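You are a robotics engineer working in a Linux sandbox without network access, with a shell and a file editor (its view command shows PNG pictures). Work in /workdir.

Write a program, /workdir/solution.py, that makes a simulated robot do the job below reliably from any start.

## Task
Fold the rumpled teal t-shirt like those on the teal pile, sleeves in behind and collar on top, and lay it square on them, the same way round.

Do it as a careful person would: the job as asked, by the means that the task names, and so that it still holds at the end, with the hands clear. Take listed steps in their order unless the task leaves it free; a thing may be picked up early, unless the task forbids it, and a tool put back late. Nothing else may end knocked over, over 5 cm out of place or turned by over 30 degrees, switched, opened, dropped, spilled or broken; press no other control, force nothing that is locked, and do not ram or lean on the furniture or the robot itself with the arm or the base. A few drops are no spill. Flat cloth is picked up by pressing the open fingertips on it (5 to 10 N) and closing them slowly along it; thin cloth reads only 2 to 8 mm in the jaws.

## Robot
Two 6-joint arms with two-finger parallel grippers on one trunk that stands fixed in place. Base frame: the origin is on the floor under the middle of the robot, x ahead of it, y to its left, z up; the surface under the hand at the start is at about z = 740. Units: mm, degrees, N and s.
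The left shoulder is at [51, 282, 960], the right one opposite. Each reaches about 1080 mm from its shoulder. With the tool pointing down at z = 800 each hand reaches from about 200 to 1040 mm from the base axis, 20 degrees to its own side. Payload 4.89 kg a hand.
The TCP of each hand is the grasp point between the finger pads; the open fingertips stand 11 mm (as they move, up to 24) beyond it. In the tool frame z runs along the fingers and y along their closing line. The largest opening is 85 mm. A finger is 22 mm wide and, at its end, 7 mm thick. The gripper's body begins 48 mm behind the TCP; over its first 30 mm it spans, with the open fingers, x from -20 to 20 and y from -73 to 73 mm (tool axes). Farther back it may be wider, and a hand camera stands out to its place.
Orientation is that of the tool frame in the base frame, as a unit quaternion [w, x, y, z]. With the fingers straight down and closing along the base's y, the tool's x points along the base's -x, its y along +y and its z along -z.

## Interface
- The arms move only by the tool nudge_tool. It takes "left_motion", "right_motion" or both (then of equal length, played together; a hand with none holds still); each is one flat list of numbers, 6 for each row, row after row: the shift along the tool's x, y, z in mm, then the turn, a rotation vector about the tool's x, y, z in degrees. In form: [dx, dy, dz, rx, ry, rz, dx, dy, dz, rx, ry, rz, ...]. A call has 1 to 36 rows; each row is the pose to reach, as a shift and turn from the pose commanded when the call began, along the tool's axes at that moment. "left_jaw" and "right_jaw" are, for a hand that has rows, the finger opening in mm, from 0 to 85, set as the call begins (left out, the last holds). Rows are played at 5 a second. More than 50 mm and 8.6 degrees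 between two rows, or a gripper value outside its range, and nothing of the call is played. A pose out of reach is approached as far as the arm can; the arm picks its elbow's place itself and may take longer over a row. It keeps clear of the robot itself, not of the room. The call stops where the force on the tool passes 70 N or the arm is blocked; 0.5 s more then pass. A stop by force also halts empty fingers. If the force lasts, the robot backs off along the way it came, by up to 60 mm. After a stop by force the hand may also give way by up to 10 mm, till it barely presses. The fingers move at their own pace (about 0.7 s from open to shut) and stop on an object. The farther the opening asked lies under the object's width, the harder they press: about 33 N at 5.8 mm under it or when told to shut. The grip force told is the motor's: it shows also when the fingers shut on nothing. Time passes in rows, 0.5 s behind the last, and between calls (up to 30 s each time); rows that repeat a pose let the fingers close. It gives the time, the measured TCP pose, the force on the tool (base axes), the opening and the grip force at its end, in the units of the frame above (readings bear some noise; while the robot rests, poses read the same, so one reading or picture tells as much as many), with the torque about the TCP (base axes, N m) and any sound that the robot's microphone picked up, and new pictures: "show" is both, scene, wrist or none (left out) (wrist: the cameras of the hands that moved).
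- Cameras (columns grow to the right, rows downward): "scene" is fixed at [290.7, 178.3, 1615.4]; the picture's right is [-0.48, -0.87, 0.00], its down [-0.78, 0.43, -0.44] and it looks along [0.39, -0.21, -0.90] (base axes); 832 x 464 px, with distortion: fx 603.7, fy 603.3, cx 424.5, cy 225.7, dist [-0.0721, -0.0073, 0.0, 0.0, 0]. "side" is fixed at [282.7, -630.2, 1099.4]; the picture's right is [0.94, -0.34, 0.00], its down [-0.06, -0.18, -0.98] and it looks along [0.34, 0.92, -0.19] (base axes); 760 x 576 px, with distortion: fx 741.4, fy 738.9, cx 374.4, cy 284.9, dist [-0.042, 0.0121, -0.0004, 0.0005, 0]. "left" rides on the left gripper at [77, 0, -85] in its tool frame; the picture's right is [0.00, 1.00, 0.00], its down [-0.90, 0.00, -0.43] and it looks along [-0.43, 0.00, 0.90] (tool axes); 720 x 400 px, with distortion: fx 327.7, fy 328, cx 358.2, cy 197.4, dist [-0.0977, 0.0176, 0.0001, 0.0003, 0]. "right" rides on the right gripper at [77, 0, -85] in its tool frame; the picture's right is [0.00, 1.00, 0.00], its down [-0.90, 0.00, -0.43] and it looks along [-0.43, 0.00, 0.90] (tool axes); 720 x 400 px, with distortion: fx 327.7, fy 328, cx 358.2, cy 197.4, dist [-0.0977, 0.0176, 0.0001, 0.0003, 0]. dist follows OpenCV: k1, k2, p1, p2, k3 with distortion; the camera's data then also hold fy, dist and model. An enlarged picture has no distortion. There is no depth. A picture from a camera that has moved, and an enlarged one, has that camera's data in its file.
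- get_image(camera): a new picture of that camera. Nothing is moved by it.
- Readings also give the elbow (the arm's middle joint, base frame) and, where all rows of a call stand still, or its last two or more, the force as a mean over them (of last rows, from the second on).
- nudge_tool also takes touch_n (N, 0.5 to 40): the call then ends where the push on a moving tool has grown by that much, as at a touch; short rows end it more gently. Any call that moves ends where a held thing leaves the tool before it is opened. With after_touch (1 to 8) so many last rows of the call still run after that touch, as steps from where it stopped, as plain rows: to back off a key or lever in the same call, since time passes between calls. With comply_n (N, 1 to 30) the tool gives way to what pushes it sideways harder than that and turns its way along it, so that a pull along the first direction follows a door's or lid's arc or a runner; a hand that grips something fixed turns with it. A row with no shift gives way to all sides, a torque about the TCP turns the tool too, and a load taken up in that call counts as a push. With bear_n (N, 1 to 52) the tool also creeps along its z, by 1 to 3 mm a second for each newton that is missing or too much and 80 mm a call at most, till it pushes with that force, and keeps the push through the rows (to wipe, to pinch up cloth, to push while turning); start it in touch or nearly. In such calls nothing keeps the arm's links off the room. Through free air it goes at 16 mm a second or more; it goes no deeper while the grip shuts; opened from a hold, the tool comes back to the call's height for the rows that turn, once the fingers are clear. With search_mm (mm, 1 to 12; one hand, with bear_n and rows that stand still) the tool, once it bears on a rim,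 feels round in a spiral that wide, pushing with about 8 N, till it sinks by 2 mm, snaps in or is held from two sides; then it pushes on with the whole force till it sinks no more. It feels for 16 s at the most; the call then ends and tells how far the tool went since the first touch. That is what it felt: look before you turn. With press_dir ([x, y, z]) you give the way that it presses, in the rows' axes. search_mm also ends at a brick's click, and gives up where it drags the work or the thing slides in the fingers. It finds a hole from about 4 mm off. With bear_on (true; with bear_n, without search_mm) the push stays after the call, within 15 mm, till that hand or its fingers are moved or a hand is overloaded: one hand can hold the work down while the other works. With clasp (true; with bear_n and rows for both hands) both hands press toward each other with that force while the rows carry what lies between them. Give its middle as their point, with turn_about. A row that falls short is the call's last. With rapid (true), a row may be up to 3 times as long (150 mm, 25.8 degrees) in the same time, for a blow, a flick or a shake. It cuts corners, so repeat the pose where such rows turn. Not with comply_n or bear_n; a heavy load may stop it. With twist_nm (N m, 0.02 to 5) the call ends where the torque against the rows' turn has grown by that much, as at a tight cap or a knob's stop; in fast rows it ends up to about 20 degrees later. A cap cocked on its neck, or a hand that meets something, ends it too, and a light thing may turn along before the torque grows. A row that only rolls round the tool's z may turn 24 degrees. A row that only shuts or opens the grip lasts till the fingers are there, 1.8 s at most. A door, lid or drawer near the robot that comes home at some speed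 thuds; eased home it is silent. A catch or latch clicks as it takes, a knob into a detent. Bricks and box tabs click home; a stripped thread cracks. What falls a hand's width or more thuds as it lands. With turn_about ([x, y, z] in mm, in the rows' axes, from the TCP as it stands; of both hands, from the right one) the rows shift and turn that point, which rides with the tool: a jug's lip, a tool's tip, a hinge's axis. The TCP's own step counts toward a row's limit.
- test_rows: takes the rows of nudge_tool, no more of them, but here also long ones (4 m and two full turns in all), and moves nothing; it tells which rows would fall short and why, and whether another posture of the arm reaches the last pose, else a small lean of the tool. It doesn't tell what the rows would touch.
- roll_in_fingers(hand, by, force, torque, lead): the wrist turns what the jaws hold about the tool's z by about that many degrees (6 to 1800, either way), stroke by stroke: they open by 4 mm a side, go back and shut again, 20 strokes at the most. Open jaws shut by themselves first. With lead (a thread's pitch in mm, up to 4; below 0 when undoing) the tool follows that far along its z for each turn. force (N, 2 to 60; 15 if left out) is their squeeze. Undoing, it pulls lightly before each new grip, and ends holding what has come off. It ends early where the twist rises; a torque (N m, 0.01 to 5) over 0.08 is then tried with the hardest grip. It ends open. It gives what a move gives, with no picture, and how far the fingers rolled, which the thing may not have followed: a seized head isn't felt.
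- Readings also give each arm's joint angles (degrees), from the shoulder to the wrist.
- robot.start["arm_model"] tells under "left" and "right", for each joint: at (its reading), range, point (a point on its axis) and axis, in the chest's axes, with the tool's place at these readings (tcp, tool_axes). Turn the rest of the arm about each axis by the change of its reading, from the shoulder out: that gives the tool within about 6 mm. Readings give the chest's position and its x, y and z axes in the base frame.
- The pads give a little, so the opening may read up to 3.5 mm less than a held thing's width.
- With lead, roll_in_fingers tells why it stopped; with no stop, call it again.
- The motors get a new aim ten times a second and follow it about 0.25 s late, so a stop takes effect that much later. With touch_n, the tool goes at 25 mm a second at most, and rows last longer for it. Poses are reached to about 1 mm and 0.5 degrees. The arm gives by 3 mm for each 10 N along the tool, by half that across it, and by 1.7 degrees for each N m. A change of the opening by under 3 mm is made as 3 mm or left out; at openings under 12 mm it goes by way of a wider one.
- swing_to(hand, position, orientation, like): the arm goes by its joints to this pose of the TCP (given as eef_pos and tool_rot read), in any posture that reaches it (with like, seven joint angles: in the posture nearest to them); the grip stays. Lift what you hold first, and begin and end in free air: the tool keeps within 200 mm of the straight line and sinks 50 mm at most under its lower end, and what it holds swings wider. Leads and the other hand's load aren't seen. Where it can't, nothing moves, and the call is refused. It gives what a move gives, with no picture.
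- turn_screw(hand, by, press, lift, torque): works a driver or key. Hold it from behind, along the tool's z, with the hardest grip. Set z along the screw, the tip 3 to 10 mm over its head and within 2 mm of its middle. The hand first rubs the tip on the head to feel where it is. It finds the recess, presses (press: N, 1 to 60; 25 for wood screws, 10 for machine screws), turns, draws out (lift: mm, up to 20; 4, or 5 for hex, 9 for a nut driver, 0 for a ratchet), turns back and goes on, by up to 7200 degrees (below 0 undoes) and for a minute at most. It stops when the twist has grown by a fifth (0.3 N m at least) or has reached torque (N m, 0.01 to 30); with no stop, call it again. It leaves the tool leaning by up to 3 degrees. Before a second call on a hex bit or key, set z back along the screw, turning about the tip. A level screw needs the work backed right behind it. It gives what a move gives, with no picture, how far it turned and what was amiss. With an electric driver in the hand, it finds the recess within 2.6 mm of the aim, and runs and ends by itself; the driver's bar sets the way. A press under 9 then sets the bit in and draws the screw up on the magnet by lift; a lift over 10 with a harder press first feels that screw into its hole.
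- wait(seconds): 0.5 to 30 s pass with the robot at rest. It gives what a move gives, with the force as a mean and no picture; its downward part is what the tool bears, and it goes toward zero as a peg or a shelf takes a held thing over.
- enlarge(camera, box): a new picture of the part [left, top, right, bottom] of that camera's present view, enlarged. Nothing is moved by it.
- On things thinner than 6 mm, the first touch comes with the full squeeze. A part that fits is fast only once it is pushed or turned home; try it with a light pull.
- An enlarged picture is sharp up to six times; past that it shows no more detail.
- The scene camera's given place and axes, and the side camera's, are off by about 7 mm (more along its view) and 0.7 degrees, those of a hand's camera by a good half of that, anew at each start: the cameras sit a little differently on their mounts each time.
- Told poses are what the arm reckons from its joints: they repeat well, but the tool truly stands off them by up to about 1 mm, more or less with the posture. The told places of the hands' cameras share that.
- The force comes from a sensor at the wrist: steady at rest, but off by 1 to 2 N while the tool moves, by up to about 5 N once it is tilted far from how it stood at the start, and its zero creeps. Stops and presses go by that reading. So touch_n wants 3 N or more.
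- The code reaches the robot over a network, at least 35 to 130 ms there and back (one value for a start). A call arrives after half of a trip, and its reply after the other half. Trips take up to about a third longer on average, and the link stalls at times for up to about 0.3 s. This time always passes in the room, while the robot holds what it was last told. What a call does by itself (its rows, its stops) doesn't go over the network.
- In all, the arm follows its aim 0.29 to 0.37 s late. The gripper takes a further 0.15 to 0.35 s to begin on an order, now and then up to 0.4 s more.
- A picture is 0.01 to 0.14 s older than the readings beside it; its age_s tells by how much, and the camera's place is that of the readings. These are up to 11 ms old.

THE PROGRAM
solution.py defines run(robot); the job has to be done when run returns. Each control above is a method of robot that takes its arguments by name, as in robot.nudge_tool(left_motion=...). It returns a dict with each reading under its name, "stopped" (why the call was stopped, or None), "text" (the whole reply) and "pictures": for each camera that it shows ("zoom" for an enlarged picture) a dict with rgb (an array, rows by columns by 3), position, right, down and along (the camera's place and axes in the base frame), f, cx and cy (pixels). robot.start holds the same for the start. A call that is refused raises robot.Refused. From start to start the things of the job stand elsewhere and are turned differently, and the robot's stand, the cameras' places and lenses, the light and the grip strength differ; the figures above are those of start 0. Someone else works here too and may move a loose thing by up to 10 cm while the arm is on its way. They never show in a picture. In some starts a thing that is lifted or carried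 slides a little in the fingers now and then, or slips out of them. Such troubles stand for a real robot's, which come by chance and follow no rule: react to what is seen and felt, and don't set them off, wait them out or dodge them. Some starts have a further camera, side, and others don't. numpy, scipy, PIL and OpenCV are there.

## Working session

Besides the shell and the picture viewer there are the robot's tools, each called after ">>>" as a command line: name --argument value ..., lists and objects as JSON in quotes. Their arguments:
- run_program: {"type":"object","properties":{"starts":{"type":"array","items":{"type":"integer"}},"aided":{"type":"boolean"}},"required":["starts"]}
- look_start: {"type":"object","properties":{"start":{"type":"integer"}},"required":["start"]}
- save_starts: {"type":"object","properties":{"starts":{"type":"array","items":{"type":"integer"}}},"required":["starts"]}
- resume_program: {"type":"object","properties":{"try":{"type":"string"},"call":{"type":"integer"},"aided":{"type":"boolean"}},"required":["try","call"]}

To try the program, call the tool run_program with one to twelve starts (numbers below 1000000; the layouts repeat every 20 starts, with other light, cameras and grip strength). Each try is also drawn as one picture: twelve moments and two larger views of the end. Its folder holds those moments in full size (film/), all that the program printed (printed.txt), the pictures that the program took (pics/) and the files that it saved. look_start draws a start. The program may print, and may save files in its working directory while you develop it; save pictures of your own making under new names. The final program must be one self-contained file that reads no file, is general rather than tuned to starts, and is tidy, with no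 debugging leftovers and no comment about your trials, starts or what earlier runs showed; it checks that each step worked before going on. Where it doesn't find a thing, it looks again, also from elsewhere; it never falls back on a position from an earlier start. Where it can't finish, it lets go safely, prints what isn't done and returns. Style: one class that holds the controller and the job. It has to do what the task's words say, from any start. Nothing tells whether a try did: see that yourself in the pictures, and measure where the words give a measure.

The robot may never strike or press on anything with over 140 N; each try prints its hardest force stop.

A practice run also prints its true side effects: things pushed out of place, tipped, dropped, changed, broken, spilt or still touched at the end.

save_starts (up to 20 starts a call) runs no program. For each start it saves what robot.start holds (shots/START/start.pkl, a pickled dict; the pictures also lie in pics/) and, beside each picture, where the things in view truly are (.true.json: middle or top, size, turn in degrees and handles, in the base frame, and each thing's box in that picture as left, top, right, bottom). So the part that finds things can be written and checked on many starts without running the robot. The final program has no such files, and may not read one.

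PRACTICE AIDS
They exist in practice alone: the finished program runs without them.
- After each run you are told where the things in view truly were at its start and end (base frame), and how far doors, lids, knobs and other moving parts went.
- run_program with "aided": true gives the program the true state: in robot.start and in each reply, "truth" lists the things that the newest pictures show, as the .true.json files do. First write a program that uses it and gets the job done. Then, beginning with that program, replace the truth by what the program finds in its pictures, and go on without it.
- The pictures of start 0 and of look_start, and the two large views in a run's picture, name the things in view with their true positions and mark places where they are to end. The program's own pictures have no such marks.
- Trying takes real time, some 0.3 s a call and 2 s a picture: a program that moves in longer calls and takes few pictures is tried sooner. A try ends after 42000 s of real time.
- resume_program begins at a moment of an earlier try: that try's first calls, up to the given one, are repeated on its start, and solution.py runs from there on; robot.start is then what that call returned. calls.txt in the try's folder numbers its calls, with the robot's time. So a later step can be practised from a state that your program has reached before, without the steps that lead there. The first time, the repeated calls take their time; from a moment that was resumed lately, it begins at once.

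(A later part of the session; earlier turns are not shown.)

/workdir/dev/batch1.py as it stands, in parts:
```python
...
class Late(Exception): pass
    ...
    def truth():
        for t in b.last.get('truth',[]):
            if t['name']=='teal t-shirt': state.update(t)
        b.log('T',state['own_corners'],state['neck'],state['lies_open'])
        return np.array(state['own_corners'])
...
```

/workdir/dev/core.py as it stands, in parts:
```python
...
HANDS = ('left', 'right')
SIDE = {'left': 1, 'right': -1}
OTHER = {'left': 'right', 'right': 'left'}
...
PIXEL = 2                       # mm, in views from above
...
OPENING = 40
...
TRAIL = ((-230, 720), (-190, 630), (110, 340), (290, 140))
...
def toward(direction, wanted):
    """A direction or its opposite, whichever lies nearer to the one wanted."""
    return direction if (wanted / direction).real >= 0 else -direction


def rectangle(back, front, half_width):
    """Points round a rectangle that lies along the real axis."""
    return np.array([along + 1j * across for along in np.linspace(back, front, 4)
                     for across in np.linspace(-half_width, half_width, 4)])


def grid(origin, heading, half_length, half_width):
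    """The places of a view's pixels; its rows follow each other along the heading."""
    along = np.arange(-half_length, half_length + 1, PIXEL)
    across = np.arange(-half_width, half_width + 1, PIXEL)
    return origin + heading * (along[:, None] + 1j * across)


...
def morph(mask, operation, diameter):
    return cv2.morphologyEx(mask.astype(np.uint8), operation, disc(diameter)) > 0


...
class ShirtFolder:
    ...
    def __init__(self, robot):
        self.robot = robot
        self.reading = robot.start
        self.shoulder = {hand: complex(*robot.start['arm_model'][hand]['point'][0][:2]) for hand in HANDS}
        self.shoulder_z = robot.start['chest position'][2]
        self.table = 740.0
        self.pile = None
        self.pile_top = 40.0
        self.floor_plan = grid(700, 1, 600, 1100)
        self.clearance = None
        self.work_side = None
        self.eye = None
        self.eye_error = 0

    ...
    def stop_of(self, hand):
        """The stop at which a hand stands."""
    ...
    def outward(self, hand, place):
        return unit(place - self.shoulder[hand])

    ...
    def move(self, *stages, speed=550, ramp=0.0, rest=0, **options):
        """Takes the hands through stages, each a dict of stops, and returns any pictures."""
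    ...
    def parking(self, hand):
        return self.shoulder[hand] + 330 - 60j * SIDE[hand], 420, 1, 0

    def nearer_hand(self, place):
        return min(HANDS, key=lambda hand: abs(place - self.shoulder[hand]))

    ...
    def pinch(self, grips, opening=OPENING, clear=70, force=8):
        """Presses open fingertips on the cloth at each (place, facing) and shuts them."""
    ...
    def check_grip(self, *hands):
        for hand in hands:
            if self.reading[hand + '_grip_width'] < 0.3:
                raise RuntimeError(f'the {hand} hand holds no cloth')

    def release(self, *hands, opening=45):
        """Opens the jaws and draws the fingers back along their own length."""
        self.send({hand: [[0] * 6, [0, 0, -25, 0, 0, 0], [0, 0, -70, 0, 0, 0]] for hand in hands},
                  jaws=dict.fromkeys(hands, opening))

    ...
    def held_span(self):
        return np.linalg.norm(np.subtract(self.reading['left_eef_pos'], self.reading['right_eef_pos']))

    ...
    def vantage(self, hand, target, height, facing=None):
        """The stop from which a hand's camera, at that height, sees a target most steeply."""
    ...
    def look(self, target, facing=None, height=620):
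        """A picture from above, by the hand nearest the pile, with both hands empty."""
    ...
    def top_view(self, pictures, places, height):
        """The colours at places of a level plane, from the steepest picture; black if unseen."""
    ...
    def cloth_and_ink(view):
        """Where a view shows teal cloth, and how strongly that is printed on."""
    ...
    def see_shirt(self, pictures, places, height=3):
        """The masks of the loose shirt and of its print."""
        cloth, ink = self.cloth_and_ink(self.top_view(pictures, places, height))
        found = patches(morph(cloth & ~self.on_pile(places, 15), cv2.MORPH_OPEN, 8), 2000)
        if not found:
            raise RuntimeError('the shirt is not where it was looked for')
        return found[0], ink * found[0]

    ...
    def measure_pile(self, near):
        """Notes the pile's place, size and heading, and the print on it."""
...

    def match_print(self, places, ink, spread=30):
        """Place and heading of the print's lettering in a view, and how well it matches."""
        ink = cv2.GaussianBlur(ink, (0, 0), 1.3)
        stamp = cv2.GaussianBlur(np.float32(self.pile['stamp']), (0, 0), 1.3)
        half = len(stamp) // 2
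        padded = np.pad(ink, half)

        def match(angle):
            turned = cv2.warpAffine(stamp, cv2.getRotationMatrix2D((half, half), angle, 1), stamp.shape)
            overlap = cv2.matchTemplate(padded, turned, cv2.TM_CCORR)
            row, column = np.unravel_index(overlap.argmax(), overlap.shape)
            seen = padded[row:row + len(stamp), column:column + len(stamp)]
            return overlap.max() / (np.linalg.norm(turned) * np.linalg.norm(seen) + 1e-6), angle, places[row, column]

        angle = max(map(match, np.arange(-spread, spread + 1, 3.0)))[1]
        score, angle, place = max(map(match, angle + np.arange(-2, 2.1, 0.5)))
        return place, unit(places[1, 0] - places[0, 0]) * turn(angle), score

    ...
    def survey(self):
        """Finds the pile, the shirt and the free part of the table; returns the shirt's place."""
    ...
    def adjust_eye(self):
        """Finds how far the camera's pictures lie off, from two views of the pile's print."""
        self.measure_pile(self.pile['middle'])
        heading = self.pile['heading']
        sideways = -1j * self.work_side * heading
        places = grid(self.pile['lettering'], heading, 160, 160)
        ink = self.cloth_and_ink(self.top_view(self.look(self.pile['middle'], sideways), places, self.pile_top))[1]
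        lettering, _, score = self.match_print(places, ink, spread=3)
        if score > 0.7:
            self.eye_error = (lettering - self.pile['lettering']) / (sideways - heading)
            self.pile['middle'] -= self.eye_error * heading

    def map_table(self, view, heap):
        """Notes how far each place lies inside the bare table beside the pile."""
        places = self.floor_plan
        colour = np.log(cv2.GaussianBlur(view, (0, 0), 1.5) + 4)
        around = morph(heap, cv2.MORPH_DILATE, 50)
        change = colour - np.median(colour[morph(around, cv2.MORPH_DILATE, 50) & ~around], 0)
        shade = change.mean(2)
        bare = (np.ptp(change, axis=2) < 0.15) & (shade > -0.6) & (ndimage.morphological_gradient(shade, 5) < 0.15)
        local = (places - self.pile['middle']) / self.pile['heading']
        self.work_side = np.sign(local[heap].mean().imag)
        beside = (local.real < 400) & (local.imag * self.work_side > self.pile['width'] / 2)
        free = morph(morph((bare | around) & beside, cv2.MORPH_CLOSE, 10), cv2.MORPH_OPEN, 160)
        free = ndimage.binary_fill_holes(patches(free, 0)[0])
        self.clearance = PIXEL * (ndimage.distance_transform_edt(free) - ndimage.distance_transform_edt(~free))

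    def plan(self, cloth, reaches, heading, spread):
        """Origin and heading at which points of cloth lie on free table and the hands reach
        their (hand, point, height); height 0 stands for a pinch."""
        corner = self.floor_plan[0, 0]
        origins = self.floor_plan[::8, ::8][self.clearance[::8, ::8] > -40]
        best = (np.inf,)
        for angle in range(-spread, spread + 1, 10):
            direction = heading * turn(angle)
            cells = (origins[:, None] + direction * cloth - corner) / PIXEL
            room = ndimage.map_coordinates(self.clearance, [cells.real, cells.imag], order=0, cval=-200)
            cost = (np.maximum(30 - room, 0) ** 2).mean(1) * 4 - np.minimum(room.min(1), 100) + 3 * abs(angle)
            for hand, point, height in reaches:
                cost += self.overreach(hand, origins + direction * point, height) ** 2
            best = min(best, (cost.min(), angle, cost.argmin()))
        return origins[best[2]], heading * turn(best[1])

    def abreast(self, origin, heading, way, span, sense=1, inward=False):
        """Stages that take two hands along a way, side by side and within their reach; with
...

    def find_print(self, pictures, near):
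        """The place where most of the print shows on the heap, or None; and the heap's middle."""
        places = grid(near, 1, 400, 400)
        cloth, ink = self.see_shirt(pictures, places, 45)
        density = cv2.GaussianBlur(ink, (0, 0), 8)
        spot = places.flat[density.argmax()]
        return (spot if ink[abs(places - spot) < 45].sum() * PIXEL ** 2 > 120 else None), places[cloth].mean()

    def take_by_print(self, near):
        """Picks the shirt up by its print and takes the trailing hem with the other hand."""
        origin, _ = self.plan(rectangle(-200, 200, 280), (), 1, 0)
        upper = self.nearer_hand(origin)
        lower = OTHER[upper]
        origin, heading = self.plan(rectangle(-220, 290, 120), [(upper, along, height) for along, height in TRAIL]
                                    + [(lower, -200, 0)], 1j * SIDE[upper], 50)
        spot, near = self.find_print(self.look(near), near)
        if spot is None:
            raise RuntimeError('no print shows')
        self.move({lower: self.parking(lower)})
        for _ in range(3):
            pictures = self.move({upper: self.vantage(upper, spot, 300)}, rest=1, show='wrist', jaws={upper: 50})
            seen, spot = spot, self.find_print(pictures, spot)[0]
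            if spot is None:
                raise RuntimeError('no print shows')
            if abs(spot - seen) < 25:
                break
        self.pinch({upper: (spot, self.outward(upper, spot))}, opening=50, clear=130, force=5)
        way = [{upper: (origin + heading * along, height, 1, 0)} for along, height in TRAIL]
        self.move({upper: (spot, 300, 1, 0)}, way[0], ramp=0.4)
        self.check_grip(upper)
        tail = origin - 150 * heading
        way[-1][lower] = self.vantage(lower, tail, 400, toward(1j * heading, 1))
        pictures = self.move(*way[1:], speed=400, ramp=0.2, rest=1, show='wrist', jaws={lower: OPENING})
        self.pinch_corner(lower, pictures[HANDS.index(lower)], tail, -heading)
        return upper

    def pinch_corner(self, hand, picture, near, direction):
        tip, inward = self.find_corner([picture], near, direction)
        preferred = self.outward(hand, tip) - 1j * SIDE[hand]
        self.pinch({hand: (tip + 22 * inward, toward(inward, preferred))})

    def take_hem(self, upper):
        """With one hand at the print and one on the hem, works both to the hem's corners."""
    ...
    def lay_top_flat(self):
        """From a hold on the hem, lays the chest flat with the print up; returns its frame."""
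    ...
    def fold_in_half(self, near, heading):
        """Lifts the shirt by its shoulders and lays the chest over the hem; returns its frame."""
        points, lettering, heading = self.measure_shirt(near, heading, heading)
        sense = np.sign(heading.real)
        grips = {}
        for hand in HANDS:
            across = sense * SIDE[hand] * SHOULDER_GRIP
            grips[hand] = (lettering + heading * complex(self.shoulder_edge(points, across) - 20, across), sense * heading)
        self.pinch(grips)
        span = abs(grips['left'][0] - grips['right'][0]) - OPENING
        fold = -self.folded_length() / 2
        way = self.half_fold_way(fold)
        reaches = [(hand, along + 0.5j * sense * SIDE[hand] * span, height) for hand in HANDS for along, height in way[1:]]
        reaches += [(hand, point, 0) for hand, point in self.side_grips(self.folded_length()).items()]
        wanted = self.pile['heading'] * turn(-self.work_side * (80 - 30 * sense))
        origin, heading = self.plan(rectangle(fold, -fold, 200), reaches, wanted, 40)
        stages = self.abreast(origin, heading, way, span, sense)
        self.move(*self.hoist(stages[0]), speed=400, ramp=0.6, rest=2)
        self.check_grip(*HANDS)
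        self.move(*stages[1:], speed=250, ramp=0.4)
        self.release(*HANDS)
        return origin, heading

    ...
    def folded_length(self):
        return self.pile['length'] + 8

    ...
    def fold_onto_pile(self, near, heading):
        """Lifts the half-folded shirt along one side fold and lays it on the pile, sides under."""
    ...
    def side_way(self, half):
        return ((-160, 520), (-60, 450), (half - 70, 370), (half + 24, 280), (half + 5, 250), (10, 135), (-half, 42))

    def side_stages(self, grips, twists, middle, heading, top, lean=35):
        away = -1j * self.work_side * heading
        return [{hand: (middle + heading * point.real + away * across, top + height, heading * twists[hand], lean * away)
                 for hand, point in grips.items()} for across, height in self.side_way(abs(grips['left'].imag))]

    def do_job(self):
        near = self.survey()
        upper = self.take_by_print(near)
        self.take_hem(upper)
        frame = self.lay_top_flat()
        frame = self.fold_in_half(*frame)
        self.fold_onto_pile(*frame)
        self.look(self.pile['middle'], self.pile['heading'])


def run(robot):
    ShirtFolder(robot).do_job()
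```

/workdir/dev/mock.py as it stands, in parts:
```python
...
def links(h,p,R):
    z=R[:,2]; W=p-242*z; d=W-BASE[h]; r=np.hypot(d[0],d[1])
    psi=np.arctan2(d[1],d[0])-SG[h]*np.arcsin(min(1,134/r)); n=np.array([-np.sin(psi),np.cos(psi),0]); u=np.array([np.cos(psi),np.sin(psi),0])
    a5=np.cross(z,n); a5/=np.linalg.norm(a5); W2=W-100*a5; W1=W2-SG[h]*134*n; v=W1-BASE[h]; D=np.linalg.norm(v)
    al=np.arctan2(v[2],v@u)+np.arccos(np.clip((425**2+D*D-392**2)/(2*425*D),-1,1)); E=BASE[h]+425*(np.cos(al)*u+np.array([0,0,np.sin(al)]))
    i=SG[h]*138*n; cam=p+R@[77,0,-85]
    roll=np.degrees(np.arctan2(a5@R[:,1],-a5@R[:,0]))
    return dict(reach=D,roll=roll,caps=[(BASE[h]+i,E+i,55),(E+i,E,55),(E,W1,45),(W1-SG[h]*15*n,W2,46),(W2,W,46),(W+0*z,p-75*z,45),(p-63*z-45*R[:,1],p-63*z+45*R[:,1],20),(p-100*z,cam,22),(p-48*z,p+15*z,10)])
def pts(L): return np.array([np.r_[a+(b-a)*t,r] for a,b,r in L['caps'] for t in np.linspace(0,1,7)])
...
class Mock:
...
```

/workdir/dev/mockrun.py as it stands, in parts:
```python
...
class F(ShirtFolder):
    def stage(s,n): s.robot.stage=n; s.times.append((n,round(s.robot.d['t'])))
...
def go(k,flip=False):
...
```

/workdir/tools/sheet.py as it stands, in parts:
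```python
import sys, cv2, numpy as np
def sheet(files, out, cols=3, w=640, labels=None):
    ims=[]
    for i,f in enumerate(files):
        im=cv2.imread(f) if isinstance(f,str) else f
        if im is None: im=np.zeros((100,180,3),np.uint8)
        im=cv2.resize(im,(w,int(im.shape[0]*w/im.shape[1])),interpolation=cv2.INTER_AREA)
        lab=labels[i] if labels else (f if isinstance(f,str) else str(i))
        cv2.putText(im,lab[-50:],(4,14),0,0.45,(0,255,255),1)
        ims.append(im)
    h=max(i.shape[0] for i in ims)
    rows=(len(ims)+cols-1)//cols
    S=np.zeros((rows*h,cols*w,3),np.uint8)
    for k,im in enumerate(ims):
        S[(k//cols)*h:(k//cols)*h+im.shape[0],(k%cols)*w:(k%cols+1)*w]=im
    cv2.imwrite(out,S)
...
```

```bash
cd /workdir; cat > /tmp/t.py <<'EOF'
import sys; sys.path.insert(0,'dev'); sys.path.insert(0,'tools')
from mockrun import *
import mock
from sheet import sheet
m,f=go(10)
print(m.d['left_eef_pos'],f.stop_of('left'))
sheet([p['rgb'][...,::-1] for p in m.pics[-4:]],'view/a.png',2,500)
# which links come close
old=Mock.check
def chk(s,poses):
    old(s,poses)
    if s.stage=='pile':
        Q={h:mock.pts(mock.links(h,*poses[h])) for h in HANDS}
        D=np.linalg.norm(Q['left'][:,None,:3]-Q['right'][None,:,:3],axis=2)-Q['left'][:,None,3]-Q['right'][None,:,3]
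        i,j=np.unravel_index(D.argmin(),D.shape)
        if D.min()<45: print(round(D.min()),i//7,j//7,poses['left'][0].round(),poses['right'][0].round(),poses['left'][1][:,2].round(2),poses['right'][1][:,2].round(2))
Mock.check=chk
go(0); go(16)
EOF
python /tmp/t.py
```

```text
irt
    raise RuntimeError('the print does not lie flat')
RuntimeError: the print does not lie flat

10 (800+386j) ('pile', 108) [('top', (-140-446j), 0), ('half', (-44-334j), 80)]
   warn {('half', 'arms close'): 12}
[635.9, 91.1, 1283.1] ((635.9+91.1j), np.float64(543.1011798607302), (0.9847974462543599-0.17370662005488205j), np.complex128(5.301127767531539-2.799628706715542j))
37 3 5 [ 798.  221. 1299.] [ 534.  133. 1299.] [ 0.38  0.36 -0.85] [-0.    0.47 -0.88]
24 3 5 [ 786.  224. 1299.] [ 511.  180. 1299.] [ 0.35  0.42 -0.84] [ 0.    0.52 -0.85]
21 3 5 [ 777.  226. 1299.] [ 498.  210. 1299.] [ 0.33  0.46 -0.82] [ 0.    0.56 -0.83]
21 2 6 [ 772.  226. 1299.] [ 492.  226. 1299.] [ 0.32  0.49 -0.81] [ 0.    0.57 -0.82]
21 2 6 [ 772.  226. 1299.] [ 492.  226. 1299.] [ 0.32  0.49 -0.81] [ 0.    0.57 -0.82]
21 2 6 [ 772.  226. 1299.] [ 492.  226. 1299.] [ 0.32  0.49 -0.81] [ 0.    0.57 -0.82]
17 2 6 [ 772.  240. 1290.] [ 492.  240. 1290.] [ 0.27  0.5  -0.82] [ 0.    0.57 -0.82]
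6 2 6 [ 772.  267. 1271.] [ 492.  266. 1271.] [ 0.19  0.52 -0.83] [ 0.    0.57 -0.82]
0 2 6 [ 772.  307. 1243.] [ 492.  307. 1243.] [ 0.08  0.56 -0.83] [ 0.    0.57 -0.82]
6 2 6 [ 772.  348. 1216.] [ 491.  348. 1216.] [ 0.    0.57 -0.82] [ 0.    0.57 -0.82]
13 2 5 [ 772.  389. 1190.] [ 491.  389. 1190.] [ 0.    0.57 -0.82] [ 0.01  0.59 -0.81]
21 2 5 [ 772.  431. 1165.] [ 491.  431. 1165.] [ 0.    0.57 -0.82] [ 0.04  0.65 -0.76]
33 2 5 [ 772.  470. 1136.] [ 491.  470. 1136.] [ 0.    0.57 -0.82] [ 0.08  0.72 -0.69]
0 (650+386j) ('end', 127) [('top', (-70-446j), -10), ('half', (10-382j), 90), ('len', 376, 376)]
   warn {('pile', 'arms close'): 30}
18 3 5 [ 842.  267. 1299.] [ 580.  183. 1299.] [ 0.43  0.38 -0.82] [ 0.02  0.49 -0.87]
8 3 5 [ 832.  272. 1299.] [ 560.  230. 1299.] [ 0.4   0.44 -0.8 ] [ 0.02  0.55 -0.84]
9 3 5 [ 824.  275. 1299.] [ 548.  262. 1299.] [ 0.38  0.48 -0.79] [ 0.03  0.59 -0.8 ]
-4 2 6 [ 819.  276. 1299.] [ 543.  276. 1299.] [ 0.37  0.5  -0.79] [ 0.03  0.61 -0.79]
-4 2 6 [ 819.  276. 1299.] [ 543.  276. 1299.] [ 0.37  0.5  -0.79] [ 0.03  0.61 -0.79]
-4 2 6 [ 819.  276. 1299.] [ 543.  276. 1299.] [ 0.37  0.5  -0.79] [ 0.03  0.61 -0.79]
-4 2 6 [ 819.  290. 1290.] [ 543.  290. 1290.] [ 0.33  0.51 -0.8 ] [ 0.03  0.62 -0.79]
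1 2 6 [ 820.  316. 1271.] [ 543.  316. 1271.] [ 0.25  0.53 -0.81] [ 0.05  0.64 -0.77]
-9 2 6 [ 820.  356. 1243.] [ 543.  356. 1243.] [ 0.16  0.55 -0.82] [ 0.06  0.66 -0.75]
-8 2 6 [ 820.  397. 1216.] [ 543.  397. 1216.] [ 0.07  0.57 -0.82] [ 0.1   0.71 -0.7 ]
5 2 6 [ 820.  438. 1191.] [ 543.  438. 1191.] [ 0.    0.57 -0.82] [ 0.13  0.77 -0.62]
27 2 6 [ 820.  480. 1165.] [ 543.  480. 1165.] [ 0.    0.57 -0.82] [ 0.19  0.85 -0.48]
16 (700+436j) ('end', 127) [('top', (-72-448j), -10), ('half', (-8-400j), 90), ('len', 373, 376)]
   warn {('pile', 'arms close'): 39, ('pile', 'right reach'): 44}
```

View /workdir/view/a.png

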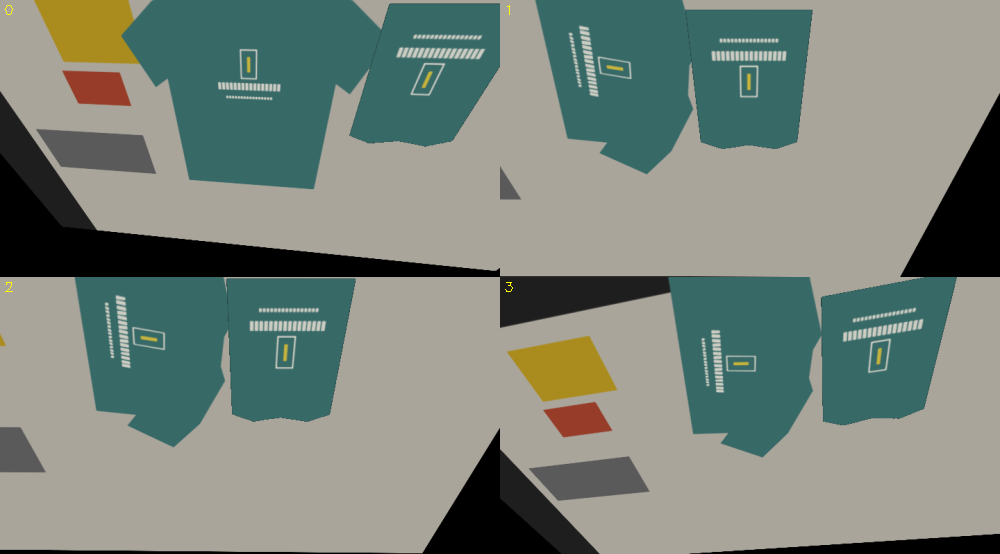

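```bash
cd /workdir; python - <<'EOF'
s=open('dev/core.py').read()
def rep(a,b):
    global s
    assert s.count(a)==1,(s.count(a),a); s=s.replace(a,b)
rep('''    def match_print(self''','''    def find_pile_again(self):
        """Follows the pile, by its print, if it has been moved."""
        middle, lettering, heading = (self.pile[key] for key in ('middle', 'lettering', 'heading'))
        places = grid(lettering, heading, 200, 200)
        ink = self.cloth_and_ink(self.top_view(self.look(middle, heading), places, self.pile_top))[1]
        seen, turned, score = self.match_print(places, ink)
        if score < 0.6:
            raise RuntimeError('the top of the pile is not seen')
        self.pile.update(middle=seen + (middle - lettering) * turned / heading, lettering=seen, heading=turned)

    def match_print(self''')
rep('''            self.pile['middle'] -= self.eye_error * heading
''','''            self.pile['middle'] -= self.eye_error * heading
            self.pile['lettering'] -= self.eye_error * heading
''')
rep('''        self.measure_pile(self.pile['middle'])
        points, lettering''','''        self.find_pile_again()
        points, lettering''')
rep("origin, heading = self.plan(rectangle(fold, -fold, 200), reaches, wanted, 40)","origin, heading = self.plan(rectangle(fold - 30, 50 - fold, 200), reaches, wanted, 40)")
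rep('''        return ((-160, 520), (-60, 450), (half - 70, 370), (half + 24, 280), (half + 5, 250), (10, 135), (-half, 42))''',
'''        return ((-160, 520, 0), (-60, 450, 0), (half - 70, 370, 15), (half + 24, 280, 35), (half + 5, 250, 35),
                (10, 135, 35), (-half, 42, 35))''')
rep("top, lean=35):","top):")
rep("for across, height in self.side_way","for across, height, lean in self.side_way")
a=s.index("    def take_by_print"); b=s.index("    def pinch_corner")
s=s[:a]+'''    def take_by_print(self, near):
        """Picks the shirt up by its print and takes the trailing hem with the other hand."""
        upper = self.nearer_hand(self.work_middle)
        lower = OTHER[upper]
        origin, heading = self.plan(rectangle(-220, 290, 120), [(upper, along, height) for along, height in TRAIL]
                                    + [(lower, -200, 0)], 1j * SIDE[upper], 50)
        way = [{upper: (origin + heading * along, height, 1, 0)} for along, height in TRAIL]
        spot, _ = self.find_print(self.look(near), near)
        self.move({lower: self.parking(lower)})
        for _ in range(3):
            pictures = self.move({upper: self.vantage(upper, spot, 300)}, rest=1, show='wrist', jaws={upper: 50})
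            seen, (spot, printed) = spot, self.find_print(pictures, spot)
            if abs(spot - seen) < 25:
                break
        self.pinch({upper: (spot, self.outward(upper, spot))}, opening=50, clear=130, force=5)
        self.move({upper: (spot, 300, 1, 0)}, way[0], ramp=0.4)
        self.check_grip(upper)
        if not printed:
            raise RuntimeError('no print showed, so the shirt is turned over')
        tail = origin - 150 * heading
        way[-1][lower] = self.vantage(lower, tail, 400, toward(1j * heading, 1))
        pictures = self.move(*way[1:], speed=400, ramp=0.2, rest=1, show='wrist', jaws={lower: OPENING})
        self.pinch_corner(lower, pictures[HANDS.index(lower)], tail, -heading)
        return upper

'''+s[b:]
a=s.index("    def find_print"); b=s.index("    def take_by_print")
s=s[:a]+'''    def find_print(self, pictures, near):
        """Where most of the print shows on the heap, else a place well inside it; and which."""
        places = grid(near, 1, 400, 400)
        cloth, ink = self.see_shirt(pictures, places, 45)
        spot = places.flat[cv2.GaussianBlur(ink, (0, 0), 8).argmax()]
        if ink[abs(places - spot) < 45].sum() * PIXEL ** 2 > 120:
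            return spot, True
        inside = places[morph(cloth, cv2.MORPH_ERODE, 30)]
        return inside[abs(inside - near).argmin()], False

'''+s[b:]
rep('''        self.clearance = PIXEL * (ndimage.distance_transform_edt(free) - ndimage.distance_transform_edt(~free))
''','''        self.clearance = PIXEL * (ndimage.distance_transform_edt(free) - ndimage.distance_transform_edt(~free))
        self.work_middle = places[self.clearance > 0.9 * self.clearance.max()].mean()
''')
rep('''        self.work_side = None
''','''        self.work_side = None
        self.work_middle = None
''')
a=s.index("    def do_job"); b=s.index("def run(")
s=s[:a]+'''    def let_go(self):
        """Lays whatever the hands hold on the free table and opens them."""
        holding = [hand for hand in HANDS if 0.3 < self.reading[hand + '_grip_width'] < 20]
        for hand in HANDS:
            if hand not in holding:
                self.release(hand)
                self.move({hand: self.parking(hand)})
        if holding:
            span = min(self.held_span(), 300) if len(holding) == 2 else 0
            stages = self.abreast(self.work_middle, 1, ((60, 720), (60, 450), (-100, 130)), span)
            self.move(*({hand: stage[hand] for hand in holding} for stage in stages), speed=400, ramp=0.2)
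            self.release(*holding)

    def attempt(self, near):
        upper = self.take_by_print(near)
        self.take_hem(upper)
        frame = self.lay_top_flat()
        frame = self.fold_in_half(*frame)
        self.fold_onto_pile(*frame)
        self.look(self.pile['middle'], self.pile['heading'])

    def do_job(self):
        near = self.survey()
        for _ in range(4):
            try:
                return self.attempt(near)
            except RuntimeError as trouble:
                print('Starting over:', trouble)
                self.let_go()
                near = self.work_middle


'''+s[b:]
open('dev/core.py','w').write(s)
EOF
time python dev/mockrun.py 0 2 4 10 16 13 | cut -c1-320; ls shots/*/pics/000_side.png
```

```text
0 (650+386j) ('end', 127) [('half', (-6-414j), 90), ('len', 377, 378)]
   warn {('pile', 'arms close'): 17}
0 (650+386j) ('end', 132) [('top', (282-446j), 180), ('half', (42-462j), 80), ('len', 377, 378)]
   warn {('half', 'right clutter'): 15, ('pile', 'arms close'): 17}
2 (450+386j) ('end', 127) [('half', (114-462j), 110), ('len', 372, 376)]
   warn {('survey', 'left near'): 18, ('hem', 'right clutter'): 18, ('pile', 'arms close'): 21}
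2 (450+386j) ('end', 133) [('top', (322-510j), 170), ('half', (98-478j), 80), ('len', 373, 376)]
   warn {('survey', 'left near'): 18, ('hem', 'right clutter'): 18, ('top', 'left backwall'): 24, ('half', 'right clutter'): 61, ('pile', 'arms close'): 22}
4 (550+386j) ('end', 127) [('half', (46-446j), 100), ('len', 373, 376)]
   warn {('pile', 'arms close'): 11}
4 (550+386j) ('end', 133) [('top', (302-510j), 170), ('half', (78-494j), 70), ('len', 374, 376)]
   warn {('half', 'right clutter'): 61, ('pile', 'arms close'): 12}
10 (800+386j) ('end', 127) [('half', (-60-382j), 80), ('len', 373, 376)]
   warn {('half', 'arms close'): 5, ('pile', 'right reach'): 51}
10 (800+386j) ('end', 133) [('top', (164-446j), 180), ('half', (-44-446j), 90), ('len', 373, 376)]
   warn {('pile', 'right reach'): 51}
16 (700+436j) ('end', 127) [('half', (-8-416j), 90), ('len', 372, 376)]
   warn {('pile', 'arms close'): 12, ('pile', 'right reach'): 44}
16 (700+436j) ('end', 133) [('top', (232-448j), 180), ('half', (24-448j), 80), ('len', 373, 376)]
   warn {('pile', 'arms close'): 13, ('pile', 'right reach'): 44}
13 (750+486j) ('end', 127) [('half', (-26-418j), 90), ('len', 372, 376)]
   warn {('pile', 'right reach'): 109, ('pile', 'arms close'): 4}
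13 (750+486j) ('end', 132) [('top', (198-450j), 180), ('half', (-26-482j), 90), ('len', 373, 376)]
   warn {('pile', 'right reach'): 109, ('pile', 'arms close'): 4}
shots/0/pics/000_side.png
shots/1/pics/000_side.png
shots/10/pics/000_side.png
shots/11/pics/000_side.png
shots/12/pics/000_side.png
shots/13/pics/000_side.png
shots/14/pics/000_side.png
shots/15/pics/000_side.png
shots/16/pics/000_side.png
shots/17/pics/000_side.png
shots/18/pics/000_side.png
shots/19/pics/000_side.png
shots/2/pics/000_side.png
shots/3/pics/000_side.png
shots/4/pics/000_side.png
shots/5/pics/000_side.png
shots/6/pics/000_side.png
shots/7/pics/000_side.png
shots/8/pics/000_side.png
shots/9/pics/000_side.png
real	0m27.236s
user	0m27.461s
sys	0m0.953s
```

```bash
cd /workdir; python - <<'EOF'
s=open('dev/core.py').read()
a="- np.minimum(room.min(1), 100) + 3 * abs(angle)\n"
assert a in s
s=s.replace(a,a+"            cost += 0.3 * abs(origins)\n")
open('dev/core.py','w').write(s)
EOF
cat > dev/wrap.py <<'EOF'
"""Logging wrapper for practice runs."""
import os,re,time,pickle,traceback,inspect,numpy as np
import core
from core import *
class TimeUp(Exception): pass
def R(x): return np.round(x).astype(int).tolist() if not np.iscomplexobj(x) else complex(np.round(x))
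class Spy:
    def __init__(s,r,limit):
        s.r=r; s.start=r.start; s.Refused=r.Refused; s.calls=[]; s.t0=time.time(); s.f=open('log.txt','a'); s.t=r.start['t']; s.limit=limit; s.truth=None; s.n=0; s.np=0; s.index=[]
    def log(s,*a): print('[%d|%.0f|%.1f]'%(s.n,time.time()-s.t0,s.t),*a,file=s.f,flush=True)
    def where(s):
        return '/'.join(f.function for f in reversed(inspect.stack(0)) if f.filename.endswith('core.py') and f.function not in('send','do_job','attempt','move'))
    def call(s,n,k,extra=False):
        if time.time()-s.t0>s.limit and not extra: raise TimeUp
        o=getattr(s.r,n)(**k); s.n+=1; s.t=o.get('t',s.t); w=s.where()
        if not extra: s.calls.append((n,k,o))
        if 'left_eef_pos' in o:
            s.log(w,' '.join('%s%s F%s w%.1f'%(h[0].upper(),R(o[h+'_eef_pos']),R(o[h+'_contact_force']),o[h+'_grip_width']) for h in HANDS),o['stopped'] or '', '| '+o['text'][:300] if re.search('short|reach|block|clear',o.get('text','')) else '')
        for c,p in (o.get('pictures') or {}).items():
            s.np+=1; name='v%03d_%s.jpg'%(s.n,c); cv2.imwrite(name,p['rgb'][...,::-1],[1,92]); s.index.append((name,w,s.t,{a:b for a,b in p.items() if a!='rgb'}))
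        for t in o.get('truth') or []:
            if t['name']=='teal t-shirt':
                if not s.truth or t.get('own_corners')!=s.truth.get('own_corners'): s.log('   TRUTH',{a:b for a,b in t.items() if a not in('box','name')})
                s.truth=t
        return o
    def __getattr__(s,n): return lambda **k:s.call(n,k)
    def snap(s,*cams):
        for c in cams:
            if c in s.start['pictures']: s.call('get_image',dict(camera=c),True)
    def dump(s): pickle.dump((s.start,s.calls),open('calls.pkl','wb')); pickle.dump(s.index,open('index.pkl','wb'))
class Logged(ShirtFolder):
    V={}
    def log(s,*a): s.robot.log('  ',*a)
    def holding(s): return any(0.3<s.reading[h+'_grip_width']<20 for h in HANDS)
    def move(s,*st,**k):
        if s.V.get('split') and k.get('speed')==250 and len(st)>4:
            n=len(st)//3
            for part in (st[:n],st[n:2*n],st[2*n:]): super().move(*part,**dict(k,ramp=0.2)); s.robot.snap('side','scene')
            return []
        o=super().move(*st,**k)
        if s.holding() and (len(st)>1 or k.get('speed')in(300,350)): s.robot.snap('side','scene')
        return o
    def plan(s,*a):
        o,h=super().plan(*a); s.log('plan',R(o),R(np.angle(h,deg=True))); return o,h
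    def find_corner(s,*a):
        t,i=super().find_corner(*a); s.log('corner',R(t),R(np.angle(i,deg=True))); return t,i
    def find_print(s,*a):
        t=super().find_print(*a); s.log('print',R(t[0]),t[1]); return t
    def match_print(s,*a,**k):
        t=super().match_print(*a,**k); s.log('match',R(t[0]),round(np.angle(t[1],deg=True),1),round(float(t[2]),2)); return t
    def survey(s):
        o=super().survey(); s.log('survey',round(s.table,1),round(s.pile_top,1),{k:np.round(v,2) for k,v in s.pile.items() if k!='stamp'},np.round(s.eye_error,1)); return o
    def let_go(s):
        s.robot.snap('side','scene'); s.log('LET GO'); print('let go at',round(s.robot.t))
        if time.time()-s.robot.t0>s.V.get('last_start',1e9): raise TimeUp
        super().let_go()
def drive(robot,cls,limit,job=lambda f:f.do_job()):
    spy=Spy(robot,limit); f=cls(spy)
    try: job(f)
    except TimeUp: print('time up',round(spy.t))
    except Exception: spy.log(traceback.format_exc()); print(traceback.format_exc()[-200:])
    try: spy.snap('scene','side')
    finally:
        spy.dump(); pickle.dump({k:v for k,v in f.__dict__.items() if k not in('robot',)},open('state.pkl','wb')); print('end',round(spy.t),round(time.time()-spy.t0))
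def start_number():
    m=re.search(r'start(\d+)',os.getcwd()); return int(m.group(1)) if m else 0
EOF
cat > dev/batch2.py <<'EOF'
from wrap import *
VAR={0:dict(sg=190,op=40,split=1),5:dict(sg=150,op=60,split=1),7:dict(sg=220,op=60),8:dict(sg=190,op=60,split=1),9:dict(sg=150,op=40),18:dict(sg=220,op=40,split=1),
     19:dict(sg=190,op=80),2:dict(sg=190,op=60),4:dict(sg=150,op=80,split=1),16:dict(sg=190,op=60),10:dict(sg=220,op=80),17:dict(sg=150,op=60)}
class F(Logged):
    def hem_is_whole(s,hem): s.log('hem',round(hem)); return super().hem_is_whole(hem)
    def check_half(s,l): s.log('half length',round(l),round(s.folded_length()))
    def match_print(s,*a,**k):
        p,h,sc=super().match_print(*a,**k); return p,h,(max(sc,.5) if sc>.3 and not k else sc)
    def shoulder_edge(s,pts,across):
        s.log('top edge',[(a,round(pts.real[abs(pts.imag-a)<3].max(initial=-999))) for a in range(-320,321,40)]); return super().shoulder_edge(pts,across)
    def side_pinch(s,g): s.pinch(g,opening=s.V['op'])
def run(robot):
    F.V=dict(VAR.get(start_number(),VAR[0]),last_start=4000)
    core.SHOULDER_GRIP=F.V['sg']; d=(190-F.V['sg'])*0.38; core.HEM_TO_GRIP=623+d; core.GRIP_TO_COLLAR=62-d
    drive(robot,F,10500)
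EOF
cat > solution.py <<'EOF'
import sys
sys.path.insert(0,'/workdir/dev')
from batch2 import run
EOF
mkdir -p /tmp/w_start0; cd /tmp/w_start0; cat > /tmp/t.py <<'EOF'
import sys; sys.path.insert(0,'/workdir/dev')
import batch2, mockrun, wrap
from mock import Mock
class G(batch2.F):
    pass
m=Mock(0)
m.start['pictures']={}
class M(Mock):
    def nudge_tool(s,**k): return dict(super().nudge_tool(**k),text='')
m=M(0); m.start['pictures']={}
batch2.run(m)
EOF
python /tmp/t.py; cut -c1-200 log.txt | sed -n '14,60p'; cd /workdir;  python dev/mockrun.py 0 2 4 10 16 17 | cut -c1-320
```

```text
Starting over: the shirt does not lie open
let go at 75
Starting over: the shirt does not lie open
let go at 128
Starting over: the shirt does not lie open
let go at 181
Starting over: the shirt does not lie open
let go at 235
end 240 4
[15|1|26.2]    survey 740.0 39.0 {'middle': np.complex128(651.53+385.39j), 'heading': np.complex128(1-0j), 'length': np.float64(370.0), 'width': np.float64(286.0), 'lettering': np.complex128(566.53+38
[15|1|26.2]    plan (596-28j) -90
[16|1|28.7] take_by_print/look L[591, 51, 1279] F[0, 0, 0] w2.0 R[390, -360, 1160] F[0, 0, 0] w2.0  
[17|1|28.7]    print (684+6j) True
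[18|1|30.1] take_by_print L[390, 360, 1160] F[0, 0, 0] w2.0 R[390, -360, 1160] F[0, 0, 0] w2.0  
[19|1|32.0] take_by_print L[390, 360, 1160] F[0, 0, 0] w2.0 R[691, 10, 955] F[0, 0, 0] w50.0  
[19|1|32.0]    print (686-6j) True
[20|1|32.8] take_by_print/pinch L[390, 360, 1160] F[0, 0, 0] w2.0 R[686, -6, 891] F[0, 0, 0] w50.0  
[21|1|34.5] take_by_print/pinch L[390, 360, 1160] F[0, 0, 0] w2.0 R[686, -6, 761] F[0, 0, 8] w50.0  
[22|1|36.9] take_by_print/pinch/shift L[390, 360, 1160] F[0, 0, 0] w2.0 R[686, -6, 761] F[0, 0, 8] w2.0  
[23|1|39.4] take_by_print L[390, 360, 1160] F[0, 0, 0] w2.0 R[596, 202, 1460] F[0, 0, 0] w2.0  
[24|1|42.6] take_by_print L[581, 122, 1055] F[0, 0, 0] w40.0 R[596, -318, 880] F[0, 0, 0] w2.0  
[24|1|42.6]    corner (695+133j) -101
[25|1|44.5] take_by_print/pinch_corner/pinch L[691, 111, 833] F[0, 0, 0] w40.0 R[596, -318, 880] F[0, 0, 0] w2.0  
[26|1|45.7] take_by_print/pinch_corner/pinch L[691, 111, 763] F[0, 0, 8] w40.0 R[596, -318, 880] F[0, 0, 0] w2.0  
[27|1|48.2] take_by_print/pinch_corner/pinch/shift L[691, 111, 763] F[0, 0, 8] w2.0 R[596, -318, 880] F[0, 0, 0] w2.0  
[27|1|48.2]    plan (660-60j) 0
[28|1|51.2] take_hem L[440, 175, 1300] F[0, 0, 0] w2.0 R[440, -295, 1300] F[0, 0, 0] w2.0  
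[29|1|53.5] take_hem L[760, 175, 995] F[0, 0, 0] w2.0 R[760, -295, 995] F[0, 0, 0] w2.0  
[29|1|53.5]    corner (539+49j) -18
[29|1|53.5]    hem 443
[30|1|55.3] take_hem L[900, 175, 870] F[0, 0, 0] w2.0 R[900, -295, 870] F[0, 0, 0] w2.0  
[31|2|56.6] take_hem/release L[900, 175, 870] F[0, 0, 0] w2.0 R[900, -295, 940] F[0, 0, 0] w45.0  
[32|2|58.4] take_hem L[900, 175, 870] F[0, 0, 0] w2.0 R[558, 49, 1035] F[0, 0, 0] w45.0  
[32|2|58.4]    corner (539+48j) -18
[33|2|59.5] take_hem/pinch_corner/pinch L[900, 175, 870] F[0, 0, 0] w2.0 R[560, 41, 833] F[0, 0, 0] w40.0  
[34|2|60.7] take_hem/pinch_corner/pinch L[900, 175, 870] F[0, 0, 0] w2.0 R[560, 41, 763] F[0, 0, 8] w40.0  
[35|2|63.2] take_hem/pinch_corner/pinch/shift L[900, 175, 870] F[0, 0, 0] w2.0 R[560, 41, 763] F[0, 0, 8] w2.0  
[35|2|63.2]    plan (580-60j) -10
[36|2|66.8] lay_top_flat L[496, 153, 1460] F[0, 0, 0] w2.0 R[428, -232, 1460] F[0, 0, 0] w2.0  
[37|2|69.7] lay_top_flat L[959, 72, 1070] F[0, 0, 0] w2.0 R[891, -313, 1070] F[0, 0, 0] w2.0  
[38|2|71.5] lay_top_flat L[978, 68, 830] F[0, 0, 0] w2.0 R[910, -317, 830] F[0, 0, 0] w2.0  
[39|2|72.8] lay_top_flat/release L[954, 78, 895] F[0, 0, 0] w45.0 R[910, -317, 900] F[0, 0, 0] w45.0  
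[40|2|75.0] fold_in_half/measure_shirt/look L[606, -25, 1287] F[0, 0, 0] w45.0 R[390, -360, 1160] F[0, 0, 0] w45.0  
[41|2|75.0]    match (694-1j) 180.0 0.73
[41|2|75.0]    top edge [(-320, -999), (-280, -999), (-240, -999), (-200, -999), (-160, -999), (-120, 32), (-80, 106), (-40, 137), (0, 134), (40, 112), (80, 101), (120, 90), (160, -999), (200, -999), 
[41|2|75.0]    LET GO
[42|2|76.2] let_go/release L[597, -18, 1356] F[0, 0, 0] w45.0 R[390, -360, 1160] F[0, 0, 0] w45.0  
[43|2|77.9] let_go L[390, 360, 1160] F[0, 0, 0] w45.0 R[390, -360, 1160] F[0, 0, 0] w45.0  
[44|2|79.2] let_go/release L[390, 360, 1160] F[0, 0, 0] w45.0 R[390, -360, 1230] F[0, 0, 0] w45.0  
[45|2|80.0] let_go L[390, 360, 1160] F[0, 0, 0] w45.0 R[390, -360, 1160] F[0, 0, 0] w45.0  
[45|2|80.0]    plan (596-28j) -90
[46|2|81.8] take_by_print/look L[603, 24, 1288] F[0, 0, 0] w45.0 R[390, -360, 1160] F[0, 0, 0] w45.0  
[47|2|81.8]    print (686+3j) True
[48|2|83.3] take_by_print L[390, 360, 1160] F[0, 0, 0] w45.0 R[390, -360, 1160] F[0, 0, 0] w45.0  
[49|2|85.1] take_by_print L[390, 360, 1160] F[0, 0, 0] w45.0 R[692, 7, 955] F[0, 0, 0] w50.0  
[49|2|85.1]    print (688-5j) True
0 (650+386j) ('end', 127) [('half', (-6-414j), 90), ('len', 377, 378)]
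   warn {('pile', 'arms close'): 17}
0 (650+386j) ('end', 132) [('top', (282-446j), 180), ('half', (42-462j), 80), ('len', 377, 378)]
   warn {('half', 'right clutter'): 15, ('pile', 'arms close'): 17}
2 (450+386j) ('end', 127) [('half', (114-462j), 110), ('len', 372, 376)]
   warn {('survey', 'left near'): 18, ('hem', 'right clutter'): 18, ('pile', 'arms close'): 21}
2 (450+386j) ('end', 133) [('top', (322-510j), 170), ('half', (98-478j), 80), ('len', 373, 376)]
   warn {('survey', 'left near'): 18, ('hem', 'right clutter'): 18, ('top', 'left backwall'): 24, ('half', 'right clutter'): 61, ('pile', 'arms close'): 22}
4 (550+386j) ('end', 127) [('half', (30-462j), 90), ('len', 372, 376)]
   warn {('pile', 'arms close'): 10}
4 (550+386j) ('end', 133) [('top', (302-510j), 170), ('half', (78-494j), 70), ('len', 374, 376)]
   warn {('half', 'right clutter'): 61, ('pile', 'arms close'): 12}
10 (800+386j) ('end', 127) [('half', (-60-382j), 80), ('len', 373, 376)]
   warn {('half', 'arms close'): 5, ('pile', 'right reach'): 51}
10 (800+386j) ('end', 132) [('top', (164-446j), 180), ('half', (-44-430j), 90), ('len', 373, 376)]
   warn {('pile', 'right reach'): 51}
16 (700+436j) ('end', 127) [('half', (-8-416j), 90), ('len', 372, 376)]
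   warn {('pile', 'arms close'): 12, ('pile', 'right reach'): 44}
16 (700+436j) ('end', 133) [('top', (232-448j), 180), ('half', (24-448j), 80), ('len', 373, 376)]
   warn {('pile', 'arms close'): 13, ('pile', 'right reach'): 43}
17 (750+436j) ('end', 128) [('half', (-26-416j), 80), ('len', 377, 378)]
   warn {('half', 'arms close'): 9, ('pile', 'right reach'): 65, ('pile', 'arms close'): 1}
17 (750+436j) ('end', 133) [('top', (198-448j), 180), ('half', (-10-464j), 90), ('len', 377, 378)]
   warn {('pile', 'right reach'): 65, ('pile', 'arms close'): 2}
```

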